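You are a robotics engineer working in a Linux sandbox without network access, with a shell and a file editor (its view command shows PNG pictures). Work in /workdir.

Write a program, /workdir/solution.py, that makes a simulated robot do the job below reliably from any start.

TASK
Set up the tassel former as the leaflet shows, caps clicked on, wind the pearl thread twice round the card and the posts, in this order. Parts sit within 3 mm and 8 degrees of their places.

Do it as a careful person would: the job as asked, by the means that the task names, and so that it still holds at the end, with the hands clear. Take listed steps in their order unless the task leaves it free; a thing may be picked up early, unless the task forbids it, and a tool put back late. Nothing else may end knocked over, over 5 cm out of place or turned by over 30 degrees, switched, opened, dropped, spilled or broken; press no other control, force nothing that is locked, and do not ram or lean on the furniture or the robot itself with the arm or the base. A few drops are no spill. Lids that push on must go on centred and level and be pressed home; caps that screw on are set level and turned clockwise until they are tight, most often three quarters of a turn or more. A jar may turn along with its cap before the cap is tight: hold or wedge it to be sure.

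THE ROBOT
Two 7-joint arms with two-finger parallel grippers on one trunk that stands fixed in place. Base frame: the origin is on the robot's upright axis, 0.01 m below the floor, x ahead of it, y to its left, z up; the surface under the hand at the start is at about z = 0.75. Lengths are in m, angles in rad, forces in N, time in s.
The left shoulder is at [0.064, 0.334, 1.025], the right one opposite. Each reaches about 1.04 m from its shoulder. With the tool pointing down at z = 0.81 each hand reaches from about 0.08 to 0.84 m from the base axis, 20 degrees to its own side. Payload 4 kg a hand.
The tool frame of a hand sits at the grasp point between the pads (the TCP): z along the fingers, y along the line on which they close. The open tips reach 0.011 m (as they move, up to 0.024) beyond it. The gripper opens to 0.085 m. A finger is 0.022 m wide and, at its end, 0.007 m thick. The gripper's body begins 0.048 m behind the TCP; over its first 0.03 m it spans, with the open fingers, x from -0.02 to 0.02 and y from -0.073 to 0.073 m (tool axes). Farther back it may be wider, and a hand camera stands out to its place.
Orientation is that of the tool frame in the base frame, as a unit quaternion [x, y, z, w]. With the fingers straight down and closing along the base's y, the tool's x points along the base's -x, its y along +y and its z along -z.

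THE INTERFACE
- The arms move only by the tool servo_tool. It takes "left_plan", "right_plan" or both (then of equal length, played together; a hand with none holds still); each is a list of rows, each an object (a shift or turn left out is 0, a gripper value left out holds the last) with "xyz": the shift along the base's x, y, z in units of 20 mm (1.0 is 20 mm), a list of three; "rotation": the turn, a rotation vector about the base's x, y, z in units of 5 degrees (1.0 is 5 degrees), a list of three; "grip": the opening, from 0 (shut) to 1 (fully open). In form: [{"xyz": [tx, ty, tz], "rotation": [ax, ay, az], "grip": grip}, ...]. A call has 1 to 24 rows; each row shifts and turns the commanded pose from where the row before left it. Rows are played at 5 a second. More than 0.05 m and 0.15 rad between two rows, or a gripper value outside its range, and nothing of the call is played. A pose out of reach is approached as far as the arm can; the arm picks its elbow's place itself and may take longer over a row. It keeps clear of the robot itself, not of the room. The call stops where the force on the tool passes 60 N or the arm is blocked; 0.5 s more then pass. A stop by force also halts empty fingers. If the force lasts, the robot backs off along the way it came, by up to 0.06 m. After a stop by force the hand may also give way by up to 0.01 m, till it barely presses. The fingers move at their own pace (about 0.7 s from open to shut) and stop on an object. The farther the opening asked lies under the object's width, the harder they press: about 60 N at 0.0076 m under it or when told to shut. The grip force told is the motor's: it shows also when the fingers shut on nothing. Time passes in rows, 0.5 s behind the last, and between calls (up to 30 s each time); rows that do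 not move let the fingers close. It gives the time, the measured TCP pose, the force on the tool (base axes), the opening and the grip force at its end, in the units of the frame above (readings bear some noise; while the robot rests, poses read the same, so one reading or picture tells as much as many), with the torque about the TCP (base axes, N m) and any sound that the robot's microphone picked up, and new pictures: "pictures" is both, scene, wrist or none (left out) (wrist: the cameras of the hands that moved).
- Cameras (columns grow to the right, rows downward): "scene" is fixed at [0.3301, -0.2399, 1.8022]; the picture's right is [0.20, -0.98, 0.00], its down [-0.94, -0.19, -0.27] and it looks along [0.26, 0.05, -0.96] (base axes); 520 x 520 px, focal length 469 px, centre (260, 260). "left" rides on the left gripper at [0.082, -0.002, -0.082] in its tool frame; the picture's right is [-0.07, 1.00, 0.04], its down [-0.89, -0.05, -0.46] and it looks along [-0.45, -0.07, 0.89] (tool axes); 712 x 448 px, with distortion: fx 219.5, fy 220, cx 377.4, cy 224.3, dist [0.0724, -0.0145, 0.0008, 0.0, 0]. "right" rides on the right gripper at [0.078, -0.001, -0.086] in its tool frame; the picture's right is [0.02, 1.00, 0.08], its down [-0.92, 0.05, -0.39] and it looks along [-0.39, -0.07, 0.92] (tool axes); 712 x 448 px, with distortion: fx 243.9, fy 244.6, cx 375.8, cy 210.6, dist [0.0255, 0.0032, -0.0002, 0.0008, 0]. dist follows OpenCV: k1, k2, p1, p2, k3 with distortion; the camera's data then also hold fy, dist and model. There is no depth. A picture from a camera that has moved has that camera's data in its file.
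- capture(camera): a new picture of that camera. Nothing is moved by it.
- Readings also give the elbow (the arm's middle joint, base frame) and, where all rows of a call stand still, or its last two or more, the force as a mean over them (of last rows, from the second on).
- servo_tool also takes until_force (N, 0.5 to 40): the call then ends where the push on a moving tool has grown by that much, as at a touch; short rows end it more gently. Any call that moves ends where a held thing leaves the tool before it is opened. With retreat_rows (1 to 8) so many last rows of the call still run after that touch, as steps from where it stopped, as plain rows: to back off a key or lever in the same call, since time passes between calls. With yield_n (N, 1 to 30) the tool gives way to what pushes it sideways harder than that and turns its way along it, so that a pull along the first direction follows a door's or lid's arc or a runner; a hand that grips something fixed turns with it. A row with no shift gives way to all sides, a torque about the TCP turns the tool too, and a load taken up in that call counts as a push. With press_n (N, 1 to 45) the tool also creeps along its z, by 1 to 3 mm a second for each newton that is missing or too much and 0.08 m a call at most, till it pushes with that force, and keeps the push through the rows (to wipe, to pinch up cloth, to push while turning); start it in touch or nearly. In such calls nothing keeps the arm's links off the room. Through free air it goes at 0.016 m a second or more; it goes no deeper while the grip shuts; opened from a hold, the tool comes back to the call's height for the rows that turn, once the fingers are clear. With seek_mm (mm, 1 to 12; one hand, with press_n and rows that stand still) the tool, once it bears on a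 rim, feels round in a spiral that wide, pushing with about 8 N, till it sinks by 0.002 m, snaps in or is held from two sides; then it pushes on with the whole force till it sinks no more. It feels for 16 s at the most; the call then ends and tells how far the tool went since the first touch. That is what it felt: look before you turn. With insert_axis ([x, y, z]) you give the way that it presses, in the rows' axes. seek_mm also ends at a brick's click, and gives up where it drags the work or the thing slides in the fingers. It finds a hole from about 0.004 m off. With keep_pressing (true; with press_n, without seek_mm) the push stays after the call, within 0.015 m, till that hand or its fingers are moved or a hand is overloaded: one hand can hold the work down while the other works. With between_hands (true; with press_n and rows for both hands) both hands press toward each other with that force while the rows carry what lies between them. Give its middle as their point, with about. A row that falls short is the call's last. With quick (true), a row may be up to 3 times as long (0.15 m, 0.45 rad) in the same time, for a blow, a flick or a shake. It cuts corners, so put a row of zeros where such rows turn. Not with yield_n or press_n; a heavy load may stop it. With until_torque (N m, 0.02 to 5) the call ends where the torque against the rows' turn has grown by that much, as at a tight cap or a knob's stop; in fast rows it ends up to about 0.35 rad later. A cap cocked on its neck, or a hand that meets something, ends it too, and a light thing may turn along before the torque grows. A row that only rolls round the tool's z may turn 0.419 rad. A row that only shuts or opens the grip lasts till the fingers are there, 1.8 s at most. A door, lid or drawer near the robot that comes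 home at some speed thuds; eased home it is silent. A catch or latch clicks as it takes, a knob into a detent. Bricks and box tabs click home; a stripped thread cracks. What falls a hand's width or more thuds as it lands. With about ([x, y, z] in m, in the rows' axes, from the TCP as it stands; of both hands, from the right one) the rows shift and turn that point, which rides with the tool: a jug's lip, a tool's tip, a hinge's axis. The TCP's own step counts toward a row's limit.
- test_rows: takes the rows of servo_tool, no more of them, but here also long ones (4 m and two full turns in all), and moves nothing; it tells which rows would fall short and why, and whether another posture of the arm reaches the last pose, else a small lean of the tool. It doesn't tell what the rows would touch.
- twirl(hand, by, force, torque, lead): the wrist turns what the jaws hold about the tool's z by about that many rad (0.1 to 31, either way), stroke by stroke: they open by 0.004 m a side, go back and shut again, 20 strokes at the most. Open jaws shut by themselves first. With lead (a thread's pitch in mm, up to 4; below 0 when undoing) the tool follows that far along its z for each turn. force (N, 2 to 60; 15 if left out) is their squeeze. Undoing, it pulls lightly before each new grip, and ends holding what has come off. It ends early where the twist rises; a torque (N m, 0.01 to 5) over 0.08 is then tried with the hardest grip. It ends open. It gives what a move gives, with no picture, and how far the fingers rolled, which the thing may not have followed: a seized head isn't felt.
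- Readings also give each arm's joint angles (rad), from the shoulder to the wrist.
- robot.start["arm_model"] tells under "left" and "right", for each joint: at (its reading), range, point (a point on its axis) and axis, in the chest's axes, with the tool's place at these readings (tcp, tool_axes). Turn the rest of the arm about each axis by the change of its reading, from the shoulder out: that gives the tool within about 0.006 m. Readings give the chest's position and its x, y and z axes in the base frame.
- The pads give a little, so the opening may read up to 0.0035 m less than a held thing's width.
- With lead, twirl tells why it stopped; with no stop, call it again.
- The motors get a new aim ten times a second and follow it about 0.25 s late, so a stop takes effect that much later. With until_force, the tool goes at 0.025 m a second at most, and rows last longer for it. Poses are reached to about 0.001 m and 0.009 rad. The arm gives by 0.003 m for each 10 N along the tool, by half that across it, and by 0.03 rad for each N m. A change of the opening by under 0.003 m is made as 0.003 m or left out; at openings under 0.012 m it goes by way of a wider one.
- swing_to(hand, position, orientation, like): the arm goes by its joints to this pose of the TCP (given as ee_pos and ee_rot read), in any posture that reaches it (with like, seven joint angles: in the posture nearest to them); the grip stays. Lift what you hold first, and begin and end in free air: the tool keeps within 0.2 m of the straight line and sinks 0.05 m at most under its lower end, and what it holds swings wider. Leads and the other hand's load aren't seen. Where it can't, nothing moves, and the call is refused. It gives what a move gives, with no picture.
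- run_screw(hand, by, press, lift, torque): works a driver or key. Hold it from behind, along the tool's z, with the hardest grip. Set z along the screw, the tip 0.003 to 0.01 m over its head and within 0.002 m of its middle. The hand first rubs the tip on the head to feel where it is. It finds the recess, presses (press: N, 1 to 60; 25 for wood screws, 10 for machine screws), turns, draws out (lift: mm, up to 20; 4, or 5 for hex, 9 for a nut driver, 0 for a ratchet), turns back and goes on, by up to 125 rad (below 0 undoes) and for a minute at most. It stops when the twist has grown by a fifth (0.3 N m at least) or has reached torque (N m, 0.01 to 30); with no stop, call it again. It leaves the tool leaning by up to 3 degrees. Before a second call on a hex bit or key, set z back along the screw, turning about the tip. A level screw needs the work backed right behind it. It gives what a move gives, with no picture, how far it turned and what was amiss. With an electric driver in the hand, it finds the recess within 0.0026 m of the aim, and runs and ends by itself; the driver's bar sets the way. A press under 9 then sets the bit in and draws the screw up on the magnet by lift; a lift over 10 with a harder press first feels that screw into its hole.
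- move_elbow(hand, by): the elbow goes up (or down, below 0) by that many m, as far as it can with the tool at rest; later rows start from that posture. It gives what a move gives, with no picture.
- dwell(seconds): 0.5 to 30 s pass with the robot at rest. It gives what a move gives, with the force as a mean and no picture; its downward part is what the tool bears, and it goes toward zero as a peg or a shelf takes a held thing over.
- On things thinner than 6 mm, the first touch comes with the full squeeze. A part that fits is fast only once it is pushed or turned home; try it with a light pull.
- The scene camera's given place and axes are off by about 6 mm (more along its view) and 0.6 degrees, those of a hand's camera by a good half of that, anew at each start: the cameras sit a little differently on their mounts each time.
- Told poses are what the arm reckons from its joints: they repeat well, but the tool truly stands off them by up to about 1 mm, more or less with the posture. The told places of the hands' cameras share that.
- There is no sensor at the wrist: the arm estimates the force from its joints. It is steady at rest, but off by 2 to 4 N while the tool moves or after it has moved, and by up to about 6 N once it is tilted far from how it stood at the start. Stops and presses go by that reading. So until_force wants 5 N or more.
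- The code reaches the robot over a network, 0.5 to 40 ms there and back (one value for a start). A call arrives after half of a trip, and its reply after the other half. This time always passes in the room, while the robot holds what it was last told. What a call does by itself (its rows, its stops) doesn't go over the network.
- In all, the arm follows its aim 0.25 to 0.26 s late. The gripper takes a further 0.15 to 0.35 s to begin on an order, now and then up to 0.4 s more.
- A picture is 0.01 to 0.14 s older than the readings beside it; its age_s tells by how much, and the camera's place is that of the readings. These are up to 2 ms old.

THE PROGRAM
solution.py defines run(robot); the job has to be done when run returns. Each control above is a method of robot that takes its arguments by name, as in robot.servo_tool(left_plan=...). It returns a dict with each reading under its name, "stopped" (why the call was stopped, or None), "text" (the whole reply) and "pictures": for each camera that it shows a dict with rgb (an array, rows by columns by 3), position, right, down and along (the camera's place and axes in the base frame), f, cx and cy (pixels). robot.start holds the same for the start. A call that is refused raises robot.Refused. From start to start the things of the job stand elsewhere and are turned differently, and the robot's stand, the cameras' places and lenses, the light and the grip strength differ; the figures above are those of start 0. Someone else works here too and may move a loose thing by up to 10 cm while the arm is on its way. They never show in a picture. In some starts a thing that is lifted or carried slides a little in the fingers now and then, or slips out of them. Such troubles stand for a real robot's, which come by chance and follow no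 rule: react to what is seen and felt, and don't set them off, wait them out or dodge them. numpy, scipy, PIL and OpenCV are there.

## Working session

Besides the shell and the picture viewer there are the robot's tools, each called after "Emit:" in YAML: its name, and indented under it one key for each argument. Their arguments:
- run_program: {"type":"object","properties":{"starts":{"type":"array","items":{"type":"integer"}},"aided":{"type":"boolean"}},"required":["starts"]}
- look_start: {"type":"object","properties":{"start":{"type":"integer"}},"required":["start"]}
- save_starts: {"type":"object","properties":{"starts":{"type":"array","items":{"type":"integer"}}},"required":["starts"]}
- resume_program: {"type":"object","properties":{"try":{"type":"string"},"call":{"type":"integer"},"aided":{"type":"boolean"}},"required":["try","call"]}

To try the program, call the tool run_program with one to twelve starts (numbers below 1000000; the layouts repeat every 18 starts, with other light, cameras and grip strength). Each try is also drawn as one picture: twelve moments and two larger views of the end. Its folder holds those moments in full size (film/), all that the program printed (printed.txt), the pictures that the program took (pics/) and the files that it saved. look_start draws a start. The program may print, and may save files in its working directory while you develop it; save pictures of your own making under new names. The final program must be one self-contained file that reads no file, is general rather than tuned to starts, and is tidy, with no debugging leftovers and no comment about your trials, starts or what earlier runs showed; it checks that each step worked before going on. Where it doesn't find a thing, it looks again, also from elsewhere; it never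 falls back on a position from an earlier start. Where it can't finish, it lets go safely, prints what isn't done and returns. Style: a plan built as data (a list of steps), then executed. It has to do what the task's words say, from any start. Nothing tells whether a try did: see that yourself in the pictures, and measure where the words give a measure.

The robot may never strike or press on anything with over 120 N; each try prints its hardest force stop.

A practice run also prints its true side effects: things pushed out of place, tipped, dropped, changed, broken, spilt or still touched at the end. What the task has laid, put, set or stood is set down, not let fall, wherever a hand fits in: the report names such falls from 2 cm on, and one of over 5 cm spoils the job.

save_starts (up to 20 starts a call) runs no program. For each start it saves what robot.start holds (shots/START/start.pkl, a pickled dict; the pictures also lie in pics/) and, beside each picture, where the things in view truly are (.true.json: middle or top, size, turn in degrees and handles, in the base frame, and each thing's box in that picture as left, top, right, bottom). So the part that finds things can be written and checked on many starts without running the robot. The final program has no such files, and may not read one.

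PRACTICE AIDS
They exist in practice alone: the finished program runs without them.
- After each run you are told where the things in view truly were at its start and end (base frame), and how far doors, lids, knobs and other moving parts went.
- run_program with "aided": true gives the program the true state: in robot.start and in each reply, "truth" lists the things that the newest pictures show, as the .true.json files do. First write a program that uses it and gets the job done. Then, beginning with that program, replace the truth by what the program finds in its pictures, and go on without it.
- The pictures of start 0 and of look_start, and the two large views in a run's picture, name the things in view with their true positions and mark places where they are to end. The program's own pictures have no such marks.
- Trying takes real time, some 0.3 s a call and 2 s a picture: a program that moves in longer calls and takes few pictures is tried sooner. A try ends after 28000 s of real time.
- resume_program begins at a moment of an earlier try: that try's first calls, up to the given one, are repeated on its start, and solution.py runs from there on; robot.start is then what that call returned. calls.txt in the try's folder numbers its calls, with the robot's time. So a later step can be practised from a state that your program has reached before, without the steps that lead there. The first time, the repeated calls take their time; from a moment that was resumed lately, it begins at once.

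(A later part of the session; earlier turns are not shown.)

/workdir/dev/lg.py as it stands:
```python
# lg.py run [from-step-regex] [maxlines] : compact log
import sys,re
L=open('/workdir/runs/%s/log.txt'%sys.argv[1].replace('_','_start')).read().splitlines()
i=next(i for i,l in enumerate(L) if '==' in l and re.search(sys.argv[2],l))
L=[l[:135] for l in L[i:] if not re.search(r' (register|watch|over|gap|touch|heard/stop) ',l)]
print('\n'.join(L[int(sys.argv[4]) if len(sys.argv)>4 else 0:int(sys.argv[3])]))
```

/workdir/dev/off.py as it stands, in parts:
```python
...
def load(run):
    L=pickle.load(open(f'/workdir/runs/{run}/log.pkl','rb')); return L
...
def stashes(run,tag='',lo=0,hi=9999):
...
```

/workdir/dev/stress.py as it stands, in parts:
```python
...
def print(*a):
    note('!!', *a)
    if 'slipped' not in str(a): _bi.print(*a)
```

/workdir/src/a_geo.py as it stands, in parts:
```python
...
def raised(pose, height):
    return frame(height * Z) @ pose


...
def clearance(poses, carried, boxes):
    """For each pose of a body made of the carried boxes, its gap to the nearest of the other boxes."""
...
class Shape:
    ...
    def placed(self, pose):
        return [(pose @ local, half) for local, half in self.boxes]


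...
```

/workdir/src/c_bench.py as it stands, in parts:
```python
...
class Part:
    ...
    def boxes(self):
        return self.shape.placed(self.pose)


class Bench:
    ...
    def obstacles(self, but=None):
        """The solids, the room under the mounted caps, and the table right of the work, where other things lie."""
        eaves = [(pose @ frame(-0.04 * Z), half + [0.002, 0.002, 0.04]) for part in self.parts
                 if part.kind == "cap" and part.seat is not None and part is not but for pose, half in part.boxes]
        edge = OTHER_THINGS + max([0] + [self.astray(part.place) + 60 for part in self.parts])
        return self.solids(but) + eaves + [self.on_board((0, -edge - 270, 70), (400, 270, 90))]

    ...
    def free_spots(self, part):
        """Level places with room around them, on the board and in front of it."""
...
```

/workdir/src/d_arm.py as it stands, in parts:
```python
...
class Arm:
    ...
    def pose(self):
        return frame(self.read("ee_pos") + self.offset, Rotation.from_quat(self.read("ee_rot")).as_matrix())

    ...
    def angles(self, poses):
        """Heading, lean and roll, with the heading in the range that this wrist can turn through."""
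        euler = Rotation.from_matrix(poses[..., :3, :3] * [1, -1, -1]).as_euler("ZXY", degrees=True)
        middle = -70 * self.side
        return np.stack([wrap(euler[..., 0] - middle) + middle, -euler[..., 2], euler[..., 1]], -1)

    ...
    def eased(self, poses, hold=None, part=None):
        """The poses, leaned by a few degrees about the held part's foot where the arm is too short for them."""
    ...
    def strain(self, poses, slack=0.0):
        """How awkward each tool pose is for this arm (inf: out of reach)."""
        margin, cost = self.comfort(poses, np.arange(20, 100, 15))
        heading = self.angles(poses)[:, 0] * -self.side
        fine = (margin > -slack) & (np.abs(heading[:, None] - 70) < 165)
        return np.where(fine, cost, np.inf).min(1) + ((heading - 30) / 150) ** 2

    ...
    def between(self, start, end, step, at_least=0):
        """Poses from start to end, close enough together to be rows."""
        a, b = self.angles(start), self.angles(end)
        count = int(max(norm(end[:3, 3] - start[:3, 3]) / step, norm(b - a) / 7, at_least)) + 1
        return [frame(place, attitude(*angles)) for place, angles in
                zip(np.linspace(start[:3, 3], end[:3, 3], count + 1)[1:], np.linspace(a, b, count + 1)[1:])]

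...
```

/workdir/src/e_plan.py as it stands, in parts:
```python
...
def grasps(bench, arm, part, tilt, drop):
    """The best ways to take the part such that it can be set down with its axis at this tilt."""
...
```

```bash
cd /workdir/dev; python3 lg.py 039_206 "right post" 75 | grep -v -E "lower|held" | head -48; python3 lg.py 039_205 "cap.*right" 8; cat > t90.py <<'E'
from off import *
for run in ('039_200','039_203'):
    s,job,V,part=next(stashes(run,'noway')); arm=getattr(job,s['more']['arm']); goal=s['more']['goal']; b=job.bench
    print(run,arm.pose[:3,3],arm.angles(arm.pose),goal[:3,3],arm.angles(goal),arm.part and arm.hold[:3,3])
    for p in (arm.pose,goal): print(arm.strain(arm.eased(np.array([raised(p,h) for h in np.arange(0,.2,.02)])),0.04))
    for h in (.1,.15,.2):
        w=np.array(arm.between(raised(arm.pose,h),raised(goal,max(0,arm.pose[2,3]+h-goal[2,3])),0.03)); car=arm.boxes()+arm.part.shape.placed(arm.hold)
        print(h,arm.strain(arm.eased(w),0.06),clearance(w,car,b.obstacles(arm.part))*1000)
s,job,V,part=list(stashes('039_207','plan cap',480,520))[-1]; b=job.bench
print(part.place,part.pose[:3,2],b.free_spots(part))
for arm in job.arms: print([(round(g.cost,1),arm.angles(g.pick).round(),round(g.end_lean)) for g in grasps(b,arm,part,0,0.002)][:5])
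E
python3 t90.py
```

```text
#37 == right post in its socket
#41 inspect post [0.94] <0.5 -0.4 -0.6 y-1 t0/0>
#41  plan True right 0.11 [-1.75 30.0 -0.04] 29.9 31.8 0
#54 TEST: fingers opened on purpose post [-6.4 -30.1 147.3]
#159 !! right post in its socket: the post does not go into its place
#307 == cap clicked on the right post
#313 inspect cap [0.91 0.85 0.78 0.79 0.79] <0.1 -0.3 -1.1 y-0 t0/0>
#313  plan True right 1.05 [31.3 15.0 -0.40] 14.8 36.4 0
#320 TEST: fingers opened on purpose cap [-29.7 -171.9 175.1]
#321 !! cap clicked on the right post: the cap slipped out of the fingers
#325  SEATED cap <-58.2 270.7 125.7 y0 t1/0> [-1.05 -0.89 -2.4] [-0.42]
#331 inspect cap [0.93 0.81 0.77 0.80 0.79] <-0.7 0.0 -1.0 y0 t3/0>
#331  plan True right 1.09 [-8.9 20.0 -0.00] 17.1 36.4 0
039_200 [ 0.71 -0.12  0.8 ] [-97.52  54.93   1.35] [ 0.63 -0.07  0.9 ] [ 78.97 -34.8    0.  ] [0.02 0.   0.05]
[0.37 0.35 0.34 0.34 0.35 0.37 0.4  0.46 0.53 0.65]
[0.53 0.53 0.53 0.53 0.55 0.77 1.25  inf  inf  inf]
0.1 [0.18 0.26 0.28 0.25 0.19 0.14 0.08 0.03 0.02 0.01 0.   0.01 0.03 0.24 0.91 1.08 1.12 1.19  inf  inf  inf  inf 1.74 1.4  1.43 1.2  0.54 0.47 0.53] [59.76 58.33 53.95 50.47 48.26 46.22 44.35 42.6  41.15 41.   41.3  38.31 35.39 32.56 32.38 32.71 32.84 35.97 32.8  32.84 30.2  21.83 16.98 16.54 16.43 16.64 17.17 17.99 19.11]
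0.15 [0.17 0.18 0.22 0.19 0.16 0.09 0.04 0.03 0.01 0.02 0.05 0.12 0.36 1.08 1.33 1.39  inf  inf  inf  inf  inf  inf  inf  inf 1.53 1.54 0.88 0.5  0.53] [75.49 77.26 77.49 76.5  74.51 72.5  70.82 67.96 64.67 60.95 60.17 58.6  57.52 57.81 59.08 59.5  59.69 58.72 57.55 56.23 54.78 53.82 52.6  50.99 49.01 46.72 44.19 41.51 38.78]
0.2 [0.22 0.14 0.13 0.12 0.13 0.22 0.36 0.55 0.76 1.   1.25  inf  inf  inf  inf  inf  inf  inf  inf  inf  inf  inf  inf  inf  inf 2.44 2.25 1.13 0.77] [100.   100.   100.   100.   100.   100.   100.   100.   100.   100.   100.   100.   100.    95.84  93.45  91.85  89.95  86.79  83.34  79.67  75.8   71.76  67.56  63.2   58.94  54.5   49.56  44.28
  38.87]
039_203 [ 0.78 -0.15  0.81] [-61.76  39.89  -5.12] [ 0.67 -0.17  0.91] [-197.25  -43.01    0.  ] [0.02 0.   0.05]
[0.28 0.25 0.24 0.25 0.29 0.36 0.48 0.66 0.97 0.98]
[1.25 1.25 1.25 1.25 1.25 1.31 1.51 1.51 1.51 1.51]
0.1 [0.99  inf  inf  inf  inf  inf  inf  inf  inf  inf  inf  inf  inf  inf  inf  inf  inf 1.79 1.7  1.03 1.08 1.16 1.25] [83.97 86.56 77.86 67.36 59.17 46.85 34.84 23.09 11.62 12.88 15.25 17.36 22.17 23.04 21.02 19.4  18.18 17.38 16.99 17.02 17.47 18.33 19.57]
0.15 [0.99  inf  inf  inf  inf  inf  inf  inf  inf  inf  inf  inf  inf  inf  inf  inf  inf  inf 1.86 1.18 1.08 1.16 1.25] [100.    91.98  81.98  71.16  61.51  48.25  34.84  23.09  13.47  12.88  15.25  17.36  22.17  27.05  31.74  36.03  39.72  42.62  44.56  45.44  45.14  43.62  40.82]
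0.2 [ inf  inf  inf  inf  inf  inf  inf  inf  inf  inf  inf  inf  inf  inf  inf  inf  inf  inf 2.7  2.47 1.54 1.37 1.3 ] [100.   100.   100.   100.    84.49  63.12  51.39  45.91  45.6   46.62  46.    44.08  44.29  44.7   44.94  45.02  46.59  48.36  48.04  47.48  46.64  45.32  40.86]
[ 0.46 -0.44  0.74] [ 0.5   0.86 -0.09] [[ 0.46 -0.44  0.73]
 [ 0.46 -0.4   0.73]
 [ 0.46 -0.36  0.73]
 [ 0.46 -0.32  0.73]
 [ 0.46 -0.28  0.73]
 [ 0.45 -0.24  0.73]
 [ 0.45 -0.2   0.73]
 [ 0.45 -0.16  0.73]
 [ 0.45 -0.12  0.73]
 [ 0.45 -0.08  0.73]
 [ 0.45 -0.05  0.73]
 [ 0.42 -0.44  0.73]
 [ 0.42 -0.4   0.73]
 [ 0.42 -0.36  0.73]
 [ 0.42 -0.32  0.73]
 [ 0.42 -0.28  0.73]
 [ 0.42 -0.24  0.73]
 [ 0.41 -0.2   0.73]
 [ 0.41 -0.16  0.73]
 [ 0.41 -0.13  0.73]
 [ 0.41 -0.09  0.73]
 [ 0.41 -0.05  0.73]
 [ 0.56 -0.1   0.74]
 [ 0.56 -0.07  0.74]
 [ 0.59 -0.1   0.74]
 [ 0.59 -0.07  0.74]
 [ 0.62 -0.1   0.74]
 [ 0.62 -0.07  0.74]
 [ 0.65 -0.1   0.74]
 [ 0.65 -0.07  0.74]
 [ 0.68 -0.1   0.74]
 [ 0.68 -0.07  0.74]]
[(np.float64(2.4), array([ 60., -20.,   0.]), 75), (np.float64(2.6), array([ 60., -25.,   0.]), 70), (np.float64(2.9), array([ 60., -20.,   0.]), 75), (np.float64(3.1), array([ 60., -25.,   0.]), 70)]
[]
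```

```bash
cd /workdir/dev; python3 lg.py 039_206 "right post" 400 | grep -v -E "lower|held" | sed -n 5,48p; python3 lg.py 039_206 "right post" 10 4; python3 - <<'E'
import pickle,numpy as np
R=pickle.load(open('/workdir/runs/039_start205/rec.pkl','rb')); seen=set()
for n in range(318,len(R)):
    for t in R[n][2].get('truth') or []:
        if t['name']=='red post cap' and tuple(np.round(t['centre'],2)) not in seen: seen.add(tuple(np.round(t['centre'],2))); print(n,t['centre'],list(R[n][2]['pictures']),t.get('box'))
E
```

```text
#159 !! right post in its socket: the post does not go into its place
#219  SEATED post <-110.7 98.5 57.4 y4 t1/113> [-0.59 0.79 -0.14] [-0.43]
#223 inspect post [0.93] <0.0 -0.7 -0.6 y0 t0/0>
#223  plan True right 0.24 [2.2 30.0 0.01] 29.9 31.8 0
#242  SEATED post <-0.5 -0.6 -0.6 y-0 t0/0> [-0.18 -0.34 0.82] [0.96]
#242 == left post in its socket
#246 inspect post [-0.23] <-37.8 7.1 41.7 y56 t0/113>
#246  search [0.30 0.09 0.10 0.05 0.02] None
#246 !! left post in its socket: the post is not where it was
#250  SEATED post <-4.6 56.6 -3.6 y-1 t1/0> [-1.75 -1.77 -2.1] [-0.39]
#256 hunt post [0.43 0.26 0.34 0.21 0.18 0.13] <-0.3 -0.3 -16.5 y1 t0/0>
#260 inspect post [0.63] <-0.5 -0.8 -16.3 y-1 t0/0>
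#260  plan True right 0.34 [2.5 30.0 -0.03] 30.1 31.8 0
#267 TEST: fingers opened on purpose post [-6.7 -28.3 209.7]
#268 !! left post in its socket: the post slipped out of the fingers
#273  SEATED post <-3.8 59.1 -2.2 y-0 t1/0> [-0.85 0.46 -0.75] [-0.47]
#279 hunt post [0.49 0.25 -0.00 -0.11 -0.12 -0.16] <-0.3 -0.7 -15.7 y0 t1/0>
#283 inspect post [0.62] <-0.1 -0.4 -16.4 y-0 t0/0>
#283  plan True right 0.37 [2.7 30.0 0.25] 30.3 31.8 0
#305  SEATED post <-0.0 -0.6 -0.8 y-0 t0/0> [0.14 -0.09 0.79] [1.00]
#305 == collar on the right post
#309 inspect collar [0.64] <0.1 -1.0 -1.0 y0 t0/0>
#309  plan True right 1.18 [-18.8 40.0 -0.10] 40.1 50.8 0
#316 TEST: fingers opened on purpose collar [-14.5 -2.6 175.2]
#317 !! collar on the right post: the collar slipped out of the fingers
#321  SEATED collar <18.8 -106.3 115.7 y5 t0/140> [0.01 0.00 92.1] [0.00]
#326 inspect collar [0.57] <-0.1 -0.8 -0.5 y-0 t22/22>
#326  plan True left 1.97 [12.6 60.0 -4.4] 38.0 50.8 0
#349  SEATED collar <-0.2 -0.5 -1.3 y-0 t1/0> [-0.16 -0.37 0.12] [0.42]
#349 == collar on the left post
#355 hunt collar [0.53 0.44 0.15 0.13 0.11 0.10] <1.3 0.1 -2.9 y-88 t33/140>
#359 inspect collar [0.73] <-0.3 -0.5 -1.0 y-0 t39/140>
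#359  plan False left 4.0 [-89.6 45.0 2.2] 5.6 46.9 0
#376 inspect collar [0.69] <0.2 -0.8 -0.8 y-0 t0/180>
#376  plan True right 1.47 [69.8 40.0 0.39] 40.2 50.8 0
#385 TEST: fingers opened on purpose collar [-28.7 131.8 174.9]
#386 !! collar on the left post: the collar slipped out of the fingers
#393  SEATED collar <-2.7 58.7 90.6 y-0 t0/0> [-0.05 -0.01 92.0] [0.00]
#399 hunt collar [0.68 0.63 0.23 0.22 0.14 0.10] <-0.4 -1.2 -0.8 y-0 t0/180>
#403 inspect collar [0.69] <0.0 -1.1 -1.2 y-0 t1/180>
#403  plan True right 1.56 [69.9 40.0 -0.55] 40.1 50.8 0
#425  SEATED collar <-0.4 -0.7 -0.9 y0 t1/180> [0.63 -0.33 0.48] [0.44]
#425 == card in the grooves
#432 inspect card [0.61] <0.9 -0.6 -1.2 y0 t1/2>
#52  lower [0 0] 6 left 18.9 entry 19.8 [0.36 0.02] [1.40 -1.40 1.50]
#54 TEST: fingers opened on purpose post [-6.4 -30.1 147.3]
#58  held [-2.9 0.18 5.2] [-0.10 -0.36 0.05] <0.6 -0.6 19.5 y0 t0/0> [0.27 0.65]
#61  held [-1.78 0.02 3.8] [-0.31 0.41 -0.12] <1.2 -0.3 15.3 y-0 t0/1> [0.34 0.66]
#64  held [0.40 -0.05 -0.55] [-0.03 -0.16 0.30] <0.4 -0.1 16.2 y-1 t0/1> [0.10 0.67]
#66  lower [0 0] 6 left 17.4 entry 19.8 [0.51 0.60] [2.9 -2.6 2.1]
318 [0.728, -0.391, 0.754] [] None
318 [0.643, -0.355, 0.784] [] None
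319 [0.876, -0.515, 0.762] [] None
320 [0.968, -0.594, 0.757] [] None
336 [0.729, -0.391, 0.785] [] None
337 [0.671, -0.119, 0.897] [] None
342 [0.671, -0.118, 0.885] [] None
```

```bash
cd /workdir/src && wc -l *.py && cat e_plan.py
```

```text
   278 a_geo.py
   297 b_view.py
   312 c_bench.py
   212 d_arm.py
   339 e_plan.py
   684 f_job.py
  2122 total


# ---------------------------------------------------------------- choosing a grasp

class Handling(NamedTuple):
    """How a kind of part is held and put in its place; lengths in mm."""
    widths: dict        # turn of the closing line from the part's y: (width, cost)
    grip_height: float  # of the gripped point, along the part's z
    offset: float       # how far that point may lie off the pads' middle line
    bite: tuple         # how far it lies inside the pads: at least, and at best
    lean: float         # of the fingers, at best
    seat: float = 0     # height of the part's middle over the stand's foot
    entry: float = 0    # height over the seat at which it meets what guides it
    hover: float = 0    # height over the seat at which it is lined up


def all_round(width):
    return {spin: (width, 0) for spin in range(0, 360, 15)}


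HANDLING = {
    "post": Handling({0: (18, 0), 180: (18, 0), 90: (14, 0.8), 270: (14, 0.8)}, 39, 8, (2, 12), 30, 72, 20, 40),
    "collar": Handling({0: (37.2, 0), 180: (37.2, 0), 90: (33.2, 1), 270: (33.2, 1)}, 0, 4, (-2, 3), 33, 42, 92, 106),
    "card": Handling({90: (2, 0), 270: (2, 0)}, 36, 0, (11, 11), 22, 88, 80, 92),
    "cap": Handling(all_round(24), -2.5, 8, (2.4, 6), 18, 137, 9, 16),
    "bead": Handling(all_round(18), 0, 7, (2.5, 5), 20),
}
ROUND = ("cap", "bead")
TWO_SIDED = ("collar", "card")
# A fallen card is lifted by one end to this slope, with the fingers this far open, and then taken by its faces.
SCOOP_SLOPE, SCOOP_GAP = 40, 0.016


class Grasp(NamedTuple):
    cost: float
    arm: Arm
    pick: np.ndarray        # the tool pose that takes the part
    width: float
    opening: float
    spin: float             # turn of the closing line from the part's y
    end_lean: float         # the lean at which the part lies as wanted
    put: np.ndarray = None  # the tool pose that sets it down
    short: float = 0        # the last bit of the way, which it slides by itself where the fingers do not fit


def seat_pose(bench, kind, side):
    return bench.stand @ frame(np.array([0, side * SOCKET_Y, HANDLING[kind].seat]) * bench.k)


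def take_pose(bench, part, point, axes, width, end_lean, drop):
    """The tool pose with these axes that holds the point deepest while the fingertips clear the
    surface, here and (but for the drop allowed) where it is set down; and that depth in mm."""
    handling = HANDLING[part.kind]
    bites = lattice(span(handling.offset, 1), [0], np.arange(handling.bite[0], handling.bite[1] + 0.1, 0.4))
    tips = (bites * [-1, 0, 1] * MM)[:, None] + CORNERS[::2] * [0.0105, width / 2 + 0.008, 0]
    here = point + tips @ axes.T
    spare = (4 if part.kind == "bead" else 1.2 + 2.5 * (part.misses % 2) * (part.kind == "collar")) * MM
    end_axes = attitude(0, end_lean)
    underside = ((carry(part.pose, part.shape.skin) - point) @ axes @ end_axes[2]).min()
    fine = ((here[..., 2] > bench.floor(here, 2.5) + spare) & (tips @ end_axes[2] > underside - drop)).all(1)
    depth = np.minimum(bites[:, 2], 12 - np.abs(bites[:, 0]) * 1.15)
    best = np.where(fine, depth - 0.1 * np.abs(bites[:, 0]), -np.inf).argmax()
    if not fine[best] or depth[best] < handling.bite[0]:
        return None, 0
    return frame(point - axes @ (bites[best] * [1, 0, -1] * MM + tip_reach(width) * Z), axes), depth[best]


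def crowding(bench, arm, poses, gap, but):
    """A cost for how near the gripper comes to other things (inf where it would touch them)."""
    room = clearance(poses, arm.boxes(gap), bench.obstacles(but))
    above = clearance(poses, arm.boxes(gap), bench.ground(2.5))
    return np.where((room > 0.0015) & (above > -0.0005), (0.003 / np.maximum(room, 0.001)) ** 1.5, np.inf)


def tip_at(place, axes, gap, side=0):
    """The tool pose with the leading corner of a leaning fingertip at the place (side 0: midway between both)."""
    return frame(place - axes @ [-0.008, side * gap / 2, tip_reach(gap)], axes)


def lying(place, direction):
    return frame(place) @ turn(Z, direction) @ turn(Y, 90)


def scoop_way(bench, card, pinch):
    """Tool poses that lead the lower finger under the end of a lying card and lift it on an arc."""
    out, length = -unit(card[:3, 2] * [1, 1, 0] * (pinch[:3, 2] @ card[:3, 2])), 80 * bench.k
    axes = turn(np.cross(out, Z), SCOOP_SLOPE)[:3, :3] @ pinch[:3, :3]
    hinge = np.r_[card[:2, 3], bench.table + 0.0065] - (length / 2 + 0.008) * out
    places = [hinge + length * (np.cos(slope) * out + np.sin(slope) * Z) - 0.005 * slope * out
              for slope in np.linspace(0, SCOOP_SLOPE * DEG, 5)]
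    return np.array([tip_at(place, axes, SCOOP_GAP, -np.sign(axes[2, 1]))
                     for place in [places[0] + 0.02 * out] + places])


def overhangs(bench, cards, by):
    """Whether the top end of each lying card stands out over the board's edge by so many mm."""
    return bench.floor(carry(cards, lattice([0], [-12, 12], [40 - by]) * bench.k)).max(-1) == bench.table


def scoops(bench, arm, card):
    """The ways to take a card that lies on the board by its overhanging end."""
    found = []
    for end, heading, lean in itertools.product((0, 180), (90, -90), range(15, 51, 7)):
        pose = lying(card.place, bearing(card.pose[:3, 2]) + end)
        if overhangs(bench, pose, 10) and not overhangs(bench, pose, 32):
            pinch = pose @ tip_at(34 * bench.k * Z, attitude(heading, lean), 0)
            way = scoop_way(bench, pose, pinch)
            cost = lean / 15 + (arm.strain(way) + crowding(bench, arm, raised(way, 0.003), SCOOP_GAP, card)).max()
            found.append(Grasp(cost, arm, pinch, 2 * bench.k, SCOOP_GAP, 90, lean))
    return [grasp for grasp in found if np.isfinite(grasp.cost)]


def grasps(bench, arm, part, tilt, drop):
    """The best ways to take the part such that it can be set down with its axis at this tilt."""
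    handling, axes, found = HANDLING[part.kind], part.pose[:3, :3], []
    if part.flat:
        return scoops(bench, arm, part)
    if part.kind == "bead":
        axes = turn(Z, bearing(axes[:, 2]))[:3, :3]
    elif part.kind == "cap":
        level = unit(np.cross(Z + 1e-4 * X, axes[:, 2]))
        axes = np.c_[np.cross(level, axes[:, 2]), level, axes[:, 2]]
    chance = np.random.default_rng(part.misses)
    lowered = range(0, 90, 20) if part.kind == "post" and not part.upright else [0]
    for (spin, (width, cost)), lower in itertools.product(handling.widths.items(), lowered):
        line, width = axes @ turn(Z, spin)[:3, 1], width * bench.k
        point = carry(part.pose, (handling.grip_height - lower) * bench.k * Z)
        if abs(line[2]) > 0.55:
            continue
        cost += lower / 60 + 2 * line[2] ** 2 + 2 * np.sin(spin * DEG) ** 2 * (part.kind == "bead")
        for lean in range(-25, 76, 5):
            tool = attitude(bearing(line) - 90, lean, np.arcsin(line[2]) / DEG)
            axis = axes[:, 2] @ tool
            upright = np.arctan2(axis[0], -axis[2]) / DEG
            end_lean = wrap(upright + tilt - 20, 180 if part.kind in TWO_SIDED else 360) + 20
            if not -50 < end_lean < 80:
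                continue
            pick, depth = take_pose(bench, part, point, tool, width, end_lean, drop)
            if pick is not None:
                total = (cost + abs(end_lean - handling.lean) / 35 + ((lean - 25) / 60) ** 2
                         + (handling.bite[1] - depth) / (1 + np.ptp(handling.bite))
                         + 0.3 * min(part.misses, 3) * chance.random())
                found += [Grasp(total + dearer, arm, pick, width, width + more, spin, end_lean)
                          for more, dearer in ((0.014, 0), (0.007, 0.5))]
    if not found:
        return []
    picks, openings = np.array([grasp.pick for grasp in found]), np.array([grasp.opening for grasp in found])
    costs = np.array([grasp.cost for grasp in found]) + arm.strain(picks) / 2 + arm.strain(raised(picks, 0.05)) / 2
    for opening in np.unique(openings[np.isfinite(costs)]):
        chosen = (openings == opening) & np.isfinite(costs)
        costs[chosen] += crowding(bench, arm, picks[chosen], opening, part)
    return [found[i]._replace(cost=costs[i]) for i in np.argsort(costs)[:24] if np.isfinite(costs[i])]


def with_put(bench, part, grasp, places, headings, hover):
    """The grasp with the best of the tool poses that bring the part's middle to one of the places."""
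    arm, hold = grasp.arm, inv(grasp.pick) @ part.pose
    puts = np.array([frame(place - axes @ hold[:3, 3], axes) for place in places
                     for axes in attitude(np.asarray(headings), grasp.end_lean)])
    over = arm.eased(raised(puts, hover), hold, part)
    costs = (arm.strain(puts) + arm.strain(over)) / 2 + 30 * norm((over - puts)[:, :3, 2], axis=1)
    costs += norm(puts[:, :3, 3] - part.place, axis=1)
    chosen = np.argsort(costs)[:30]
    costs = costs[chosen] + crowding(bench, arm, raised(puts[chosen], 0.002), grasp.width + 0.006, part)
    return grasp._replace(cost=grasp.cost + costs.min(), put=puts[chosen[costs.argmin()]])


def cheapest(options):
    best = min(options, key=first, default=None)
    return best if best is not None and np.isfinite(best.cost) else None


def plan_to_seat(bench, arms, part, side):
    """A grasp with which the part can go straight to its seat, or None."""
    seat, hover = seat_pose(bench, part.kind, side), HANDLING[part.kind].hover * bench.k
    choices = [grasp._replace(cost=grasp.cost + 0.25 * arm.side) for arm in arms
               for grasp in grasps(bench, arm, part, 0, -0.0005) if part.kind == "post" or 0 <= grasp.end_lean < 61]
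    for short in (0, 0.005, 0.01, 0.015) if part.kind == "card" else (0,):
        options = []
        for grasp in choices:
            turns = np.arange(0, 360, 15) if part.kind in ROUND else np.array([0, 180]) + grasp.spin
            options.append(with_put(bench, part, grasp._replace(short=short), [seat[:3, 3] + short * Z],
                                    bearing(seat[:3, 0]) + turns, hover + 0.003 - short))
        if cheapest(options):
            return cheapest(options)
    return None


def plan_to_spot(bench, arms, part):
    """A grasp with which the part can be set down at a free spot: upright, or else on its side,
    near the robot and with its top to the left, from where it is easy to take again."""
    if part.kind == "card":
        return None
    spots, options = bench.free_spots(part), []
    for arm, tilt in itertools.product(arms, (0,) if part.upright else (0, 90, -90)):
        for grasp in grasps(bench, arm, part, tilt, 0.002)[:12]:
            turned = attitude(0, grasp.end_lean) @ grasp.pick[:3, :3].T @ part.pose[:3, :3]
            places, headings, detour = spots - (part.shape.skin @ turned[2]).min() * Z, np.arange(0, 360, 20), 1.2
            if tilt:
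                places = places[places[:, 0] < places[:, 0].min() + 0.12]
                headings = 80 - bearing(turned[:, 2]) + span(40, 20)
                detour = 20 if part.laid else 3.2 if part.kind == "post" else 6
            options.append(with_put(bench, part, grasp._replace(cost=grasp.cost + detour), places, headings, 0.05))
    return cheapest(options)


def footing(bench, card):
    """A fallen card's pose when laid level, its outline as a column, and the things that it does not lie on."""
    skin, others = carry(card.pose, card.shape.skin), []
    for pose, half in bench.obstacles(card):
        near = norm(np.maximum(np.abs(carry(inv(pose), skin)) - half, 0), axis=1) < 0.005
        if not (skin[near, 2] > carry(pose, CORNERS * half)[:, 2].max() - 0.003).any():
            others.append((pose, half))
    flat = lying(np.r_[card.place[:2], bench.board[2, 3] + bench.k], bearing(card.pose[:3, 2]))
    return flat, [(np.eye(4), np.array([30, 24, 40]) * bench.k)], others


def ways_out(bench, part):
    """The straight, free slides that bring the part into the open or nearer, the best first.

    A card has to end on the board, from whose edge it can be taken.
    """
    things, is_card = bench.obstacles(part), part.kind == "card"
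    if not is_card and bench.floor(part.place[None])[0] == bench.table:
        things += bench.ground()[1:]
    start, body, blocks = footing(bench, part) if part.flat else (part.pose, part.shape.boxes, things)
    found, lengths, chance = [], np.arange(0, 0.4, 0.005), np.random.default_rng(part.misses)
    for direction in bearing(part.pose[:3, 2] if part.flat else bench.board[:3, 0]) + np.arange(0, 360, 15):
        shifts = lengths[:, None] * turn(Z, direction)[:3, 0]
        poses = nudged(start, np.c_[shifts, 0 * shifts])
        room, open_room = clearance(poses, body, blocks), clearance(poses, body, things)
        free = (room > min(room[0], 0.004) - 0.004).cumprod() * (lengths > (0.01 if part.flat else 0.025))
        aslant = np.sin(2 * (direction - bearing(part.pose[:3, 2])) * DEG) ** 2
        costs = lengths - 20 * np.minimum(open_room, 0.005 if is_card else 0.035)
        if is_card:
            costs += 0.08 * aslant + 0.7 * shifts[:, 0] + 0.4 * (open_room < 0)
            free *= bench.floor(poses[:, :3, 3], -15) > bench.table
        else:
            costs += 0.5 * aslant * (part.kind == "post") + 4 * np.maximum(poses[:, 0, 3], 0.65)
        if free.any():
            best = np.where(free, costs, np.inf).argmin()
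            found.append((costs[best] + 0.02 * part.misses ** 2 * chance.random(), shifts[best]))
    return [shift for _, shift in sorted(found, key=first)]


def plan_push(bench, arms, part):
    """An arm, a tool pose and a shift by which the shut fingertips push the part to a better place, and
    how far they go before they meet it; or None. For a fallen card they skim what it lies on."""
    for shift, arm in itertools.product(ways_out(bench, part), arms):
        along, skin = unit(shift), carry(part.pose, part.shape.skin) - part.place
        rear = min(skin[np.abs(skin @ np.cross(Z, along)) < (0.012 if part.flat else 0.025)], key=along.dot)
        heights, backs = span(0.003, 0.003), [0.025]
        if part.flat:
            heights = np.unique(bench.floor(part.place + 1.15 * skin)) + 0.002 - part.place[2]
            heights, backs = heights[heights < max(rear[2] + 0.004, heights[0] + MM)], (0.007, 0.012, 0.018, 0.025)
        turns, leans, asides, heights, backs = lattice(span(120, 30), (10, 22, 35, 50), span(0.018, 0.006),
                                                       heights, backs).T
        places = part.place + np.c_[rear @ along - backs, asides, heights] @ [along, np.cross(Z, along), Z]
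        poses = np.array([tip_at(place, axes, 0) for place, axes in
                          zip(places, attitude(bearing(bench.board[:3, 0]) + turns, leans))])
        rooms = np.array([clearance(frame(move) @ poses, arm.boxes(0), part.boxes)
                          for move in [0.01 * Z, *(np.arange(0, 0.045, 0.003)[:, None] * along - MM * Z)]])
        leads = 0.003 * (rooms[2:] > 0).cumprod(0).sum(0)
        costs = 100 * np.abs(asides) + (leans / 10 + 100 * backs if part.flat else 100 * np.abs(heights))
        costs[(rooms[:2].min(0) < 0.002) | (rooms.min(0) > 0)] = np.inf
        for distance in np.linspace(0, norm(shift) + 0.02 * (not part.flat), 12):
            fine = np.isfinite(costs)
            if fine.any():
                pushing = frame(distance * along) @ poses[fine]
                costs[fine] += (arm.strain(pushing) + crowding(bench, arm, pushing, 0, part)) / 12
        if np.isfinite(costs.min()):
            return arm, poses[costs.argmin()], shift + leads[costs.argmin()] * along, leads[costs.argmin()]
    return None


def ways_to_edge(bench, arms, card):
    """The first poses of free ways on which a card that lies on the board slides to where it can be scooped up."""
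    (flat, column, _), things = footing(bench, card), bench.obstacles(card)
    shifts = lattice(span(0.2, 0.004), span(0.1, 0.004), [0], [0], [0], span(120, 5) * DEG)
    shifts = shifts[np.argsort(norm(shifts, axis=1))]
    inside = bench.floor(card.place + shifts[:, :3], -10) > bench.table
    shifts = shifts[inside | ~inside[0] & (norm(shifts, axis=1) < 0.05)]
    room = clearance(nudged(flat, shifts), column, things)
    shifts, room = (values[room > min(room[0], 0) - 0.001] for values in (shifts, room))
    poses, tree = nudged(flat, shifts), KDTree(shifts * [1, 1, 0, 0, 0, 0.045])
    steps = tree.sparse_distance_matrix(tree, 0.007, output_type="coo_matrix")
    steps.data *= 1 + 10 * np.maximum(1 - room[steps.col] / 0.005, 0) ** 2
    costs, before = dijkstra(steps, indices=0, return_predecessors=True)
    ends = np.where(overhangs(bench, poses, 15)[:, None, None], poses, poses @ turn(X, 180))
    costs += 0.1 * np.sin(2 * (bearing(ends[:, :3, 2]) - bearing(bench.board[:3, 0])) * DEG) ** 2
    costs[~overhangs(bench, ends, 15) | overhangs(bench, ends, 19)] = np.inf
    cleared = copy.copy(bench)
    cleared.parts = [part for part in bench.parts if part is not card]
    while np.isfinite(costs.min()):
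        way = [costs.argmin()]
        costs[tree.query_ball_point(tree.data[way[0]], 0.009)] = np.inf
        if all(plan_to_seat(cleared, arms, Part("card", card.shape, ends[way[0]] @ turn(X, error)), 0)
               for error in (-6, 6)):
            while way[-1]:
                way.append(before[way[-1]])
            yield poses[[0] + way[:-1:2][:-9:-1]]


def plan_slide(bench, arms, card):
    """An arm, an opening, whether to press, and tool poses that slide a card toward the board's edge; or None.

    The fingers lead it loosely between them, for as long as it goes along with them that way. Where
    they don't fit beside it, they press on it, far apart so that it turns with the hand.
    """
    chance = np.random.default_rng(card.misses)
    holds = [(2 + lean / 30 + 4 * abs(np.cos(spin * DEG)), 0.024 if abs(wrap(spin, 180)) < 60 else 0.044, spin, lean,
              0 * Z) for spin, lean in lattice(range(0, 360, 18), (8, 20, 32))]
    for spin, size, loose in ((0, 48, Z), (90, 80, Y)):
        cost, gap = 0.4 * card.misses * chance.uniform(-1, 1), min(size * bench.k + 0.005, FULLY_OPEN)
        holds += [(cost, gap, spin + flip, 0, loose) for flip in (0, 180)]
    for way in itertools.islice(ways_to_edge(bench, arms, card), 8):
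        options, walked = [], inv(way[0]) @ way
        for arm, (cost, gap, spin, lean, loose) in itertools.product(arms, holds):
            poses = way @ inv(way[0]) @ tip_at(way[0, :3, 3], attitude(bearing(way[0, :3, 2]) + spin, lean), gap)
            bother = (arm.strain(poses) + crowding(bench, arm, raised(poses, 0.002), gap, card) / 2) / 2
            count = (np.isfinite(bother) & (np.abs(walked[:, :3, 3] @ loose) < 0.012)).cumprod().sum()
            end, play = walked[count - 1], 0.008 * loose.any()
            gain = norm(end[:3, 3] * (1 - loose)) + 0.03 * norm(end[:3, 2] - Z) - play
            if count > 1 and gain > 0:
                options.append((cost + bother[:count].max() + 0.02 / gain, arm, gap, lean > 0, poses[:count]))
        if options:
            return min(options, key=first)[1:]
    return None


def winding_way(start, end):
    """Evenly spaced bearings and places, in the stand's frame, on a rounded loop about the former."""
    bearings = np.linspace(start, end, 1000)
    ahead, left = np.cos(bearings * DEG), np.sin(bearings * DEG)
    radius = ((ahead / np.where(ahead > 0, 0.078, 0.04)) ** 4 + (left / 0.105) ** 4) ** -0.25
    places = np.c_[radius * ahead, radius * left, np.full(len(radius), 0.108)]
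    walked = np.r_[0, np.cumsum(norm(np.diff(places, axis=0), axis=1))]
    chosen = np.r_[np.searchsorted(walked, np.arange(0, walked[-1], 0.012)), -1]
    return bearings[chosen], places[chosen]
```

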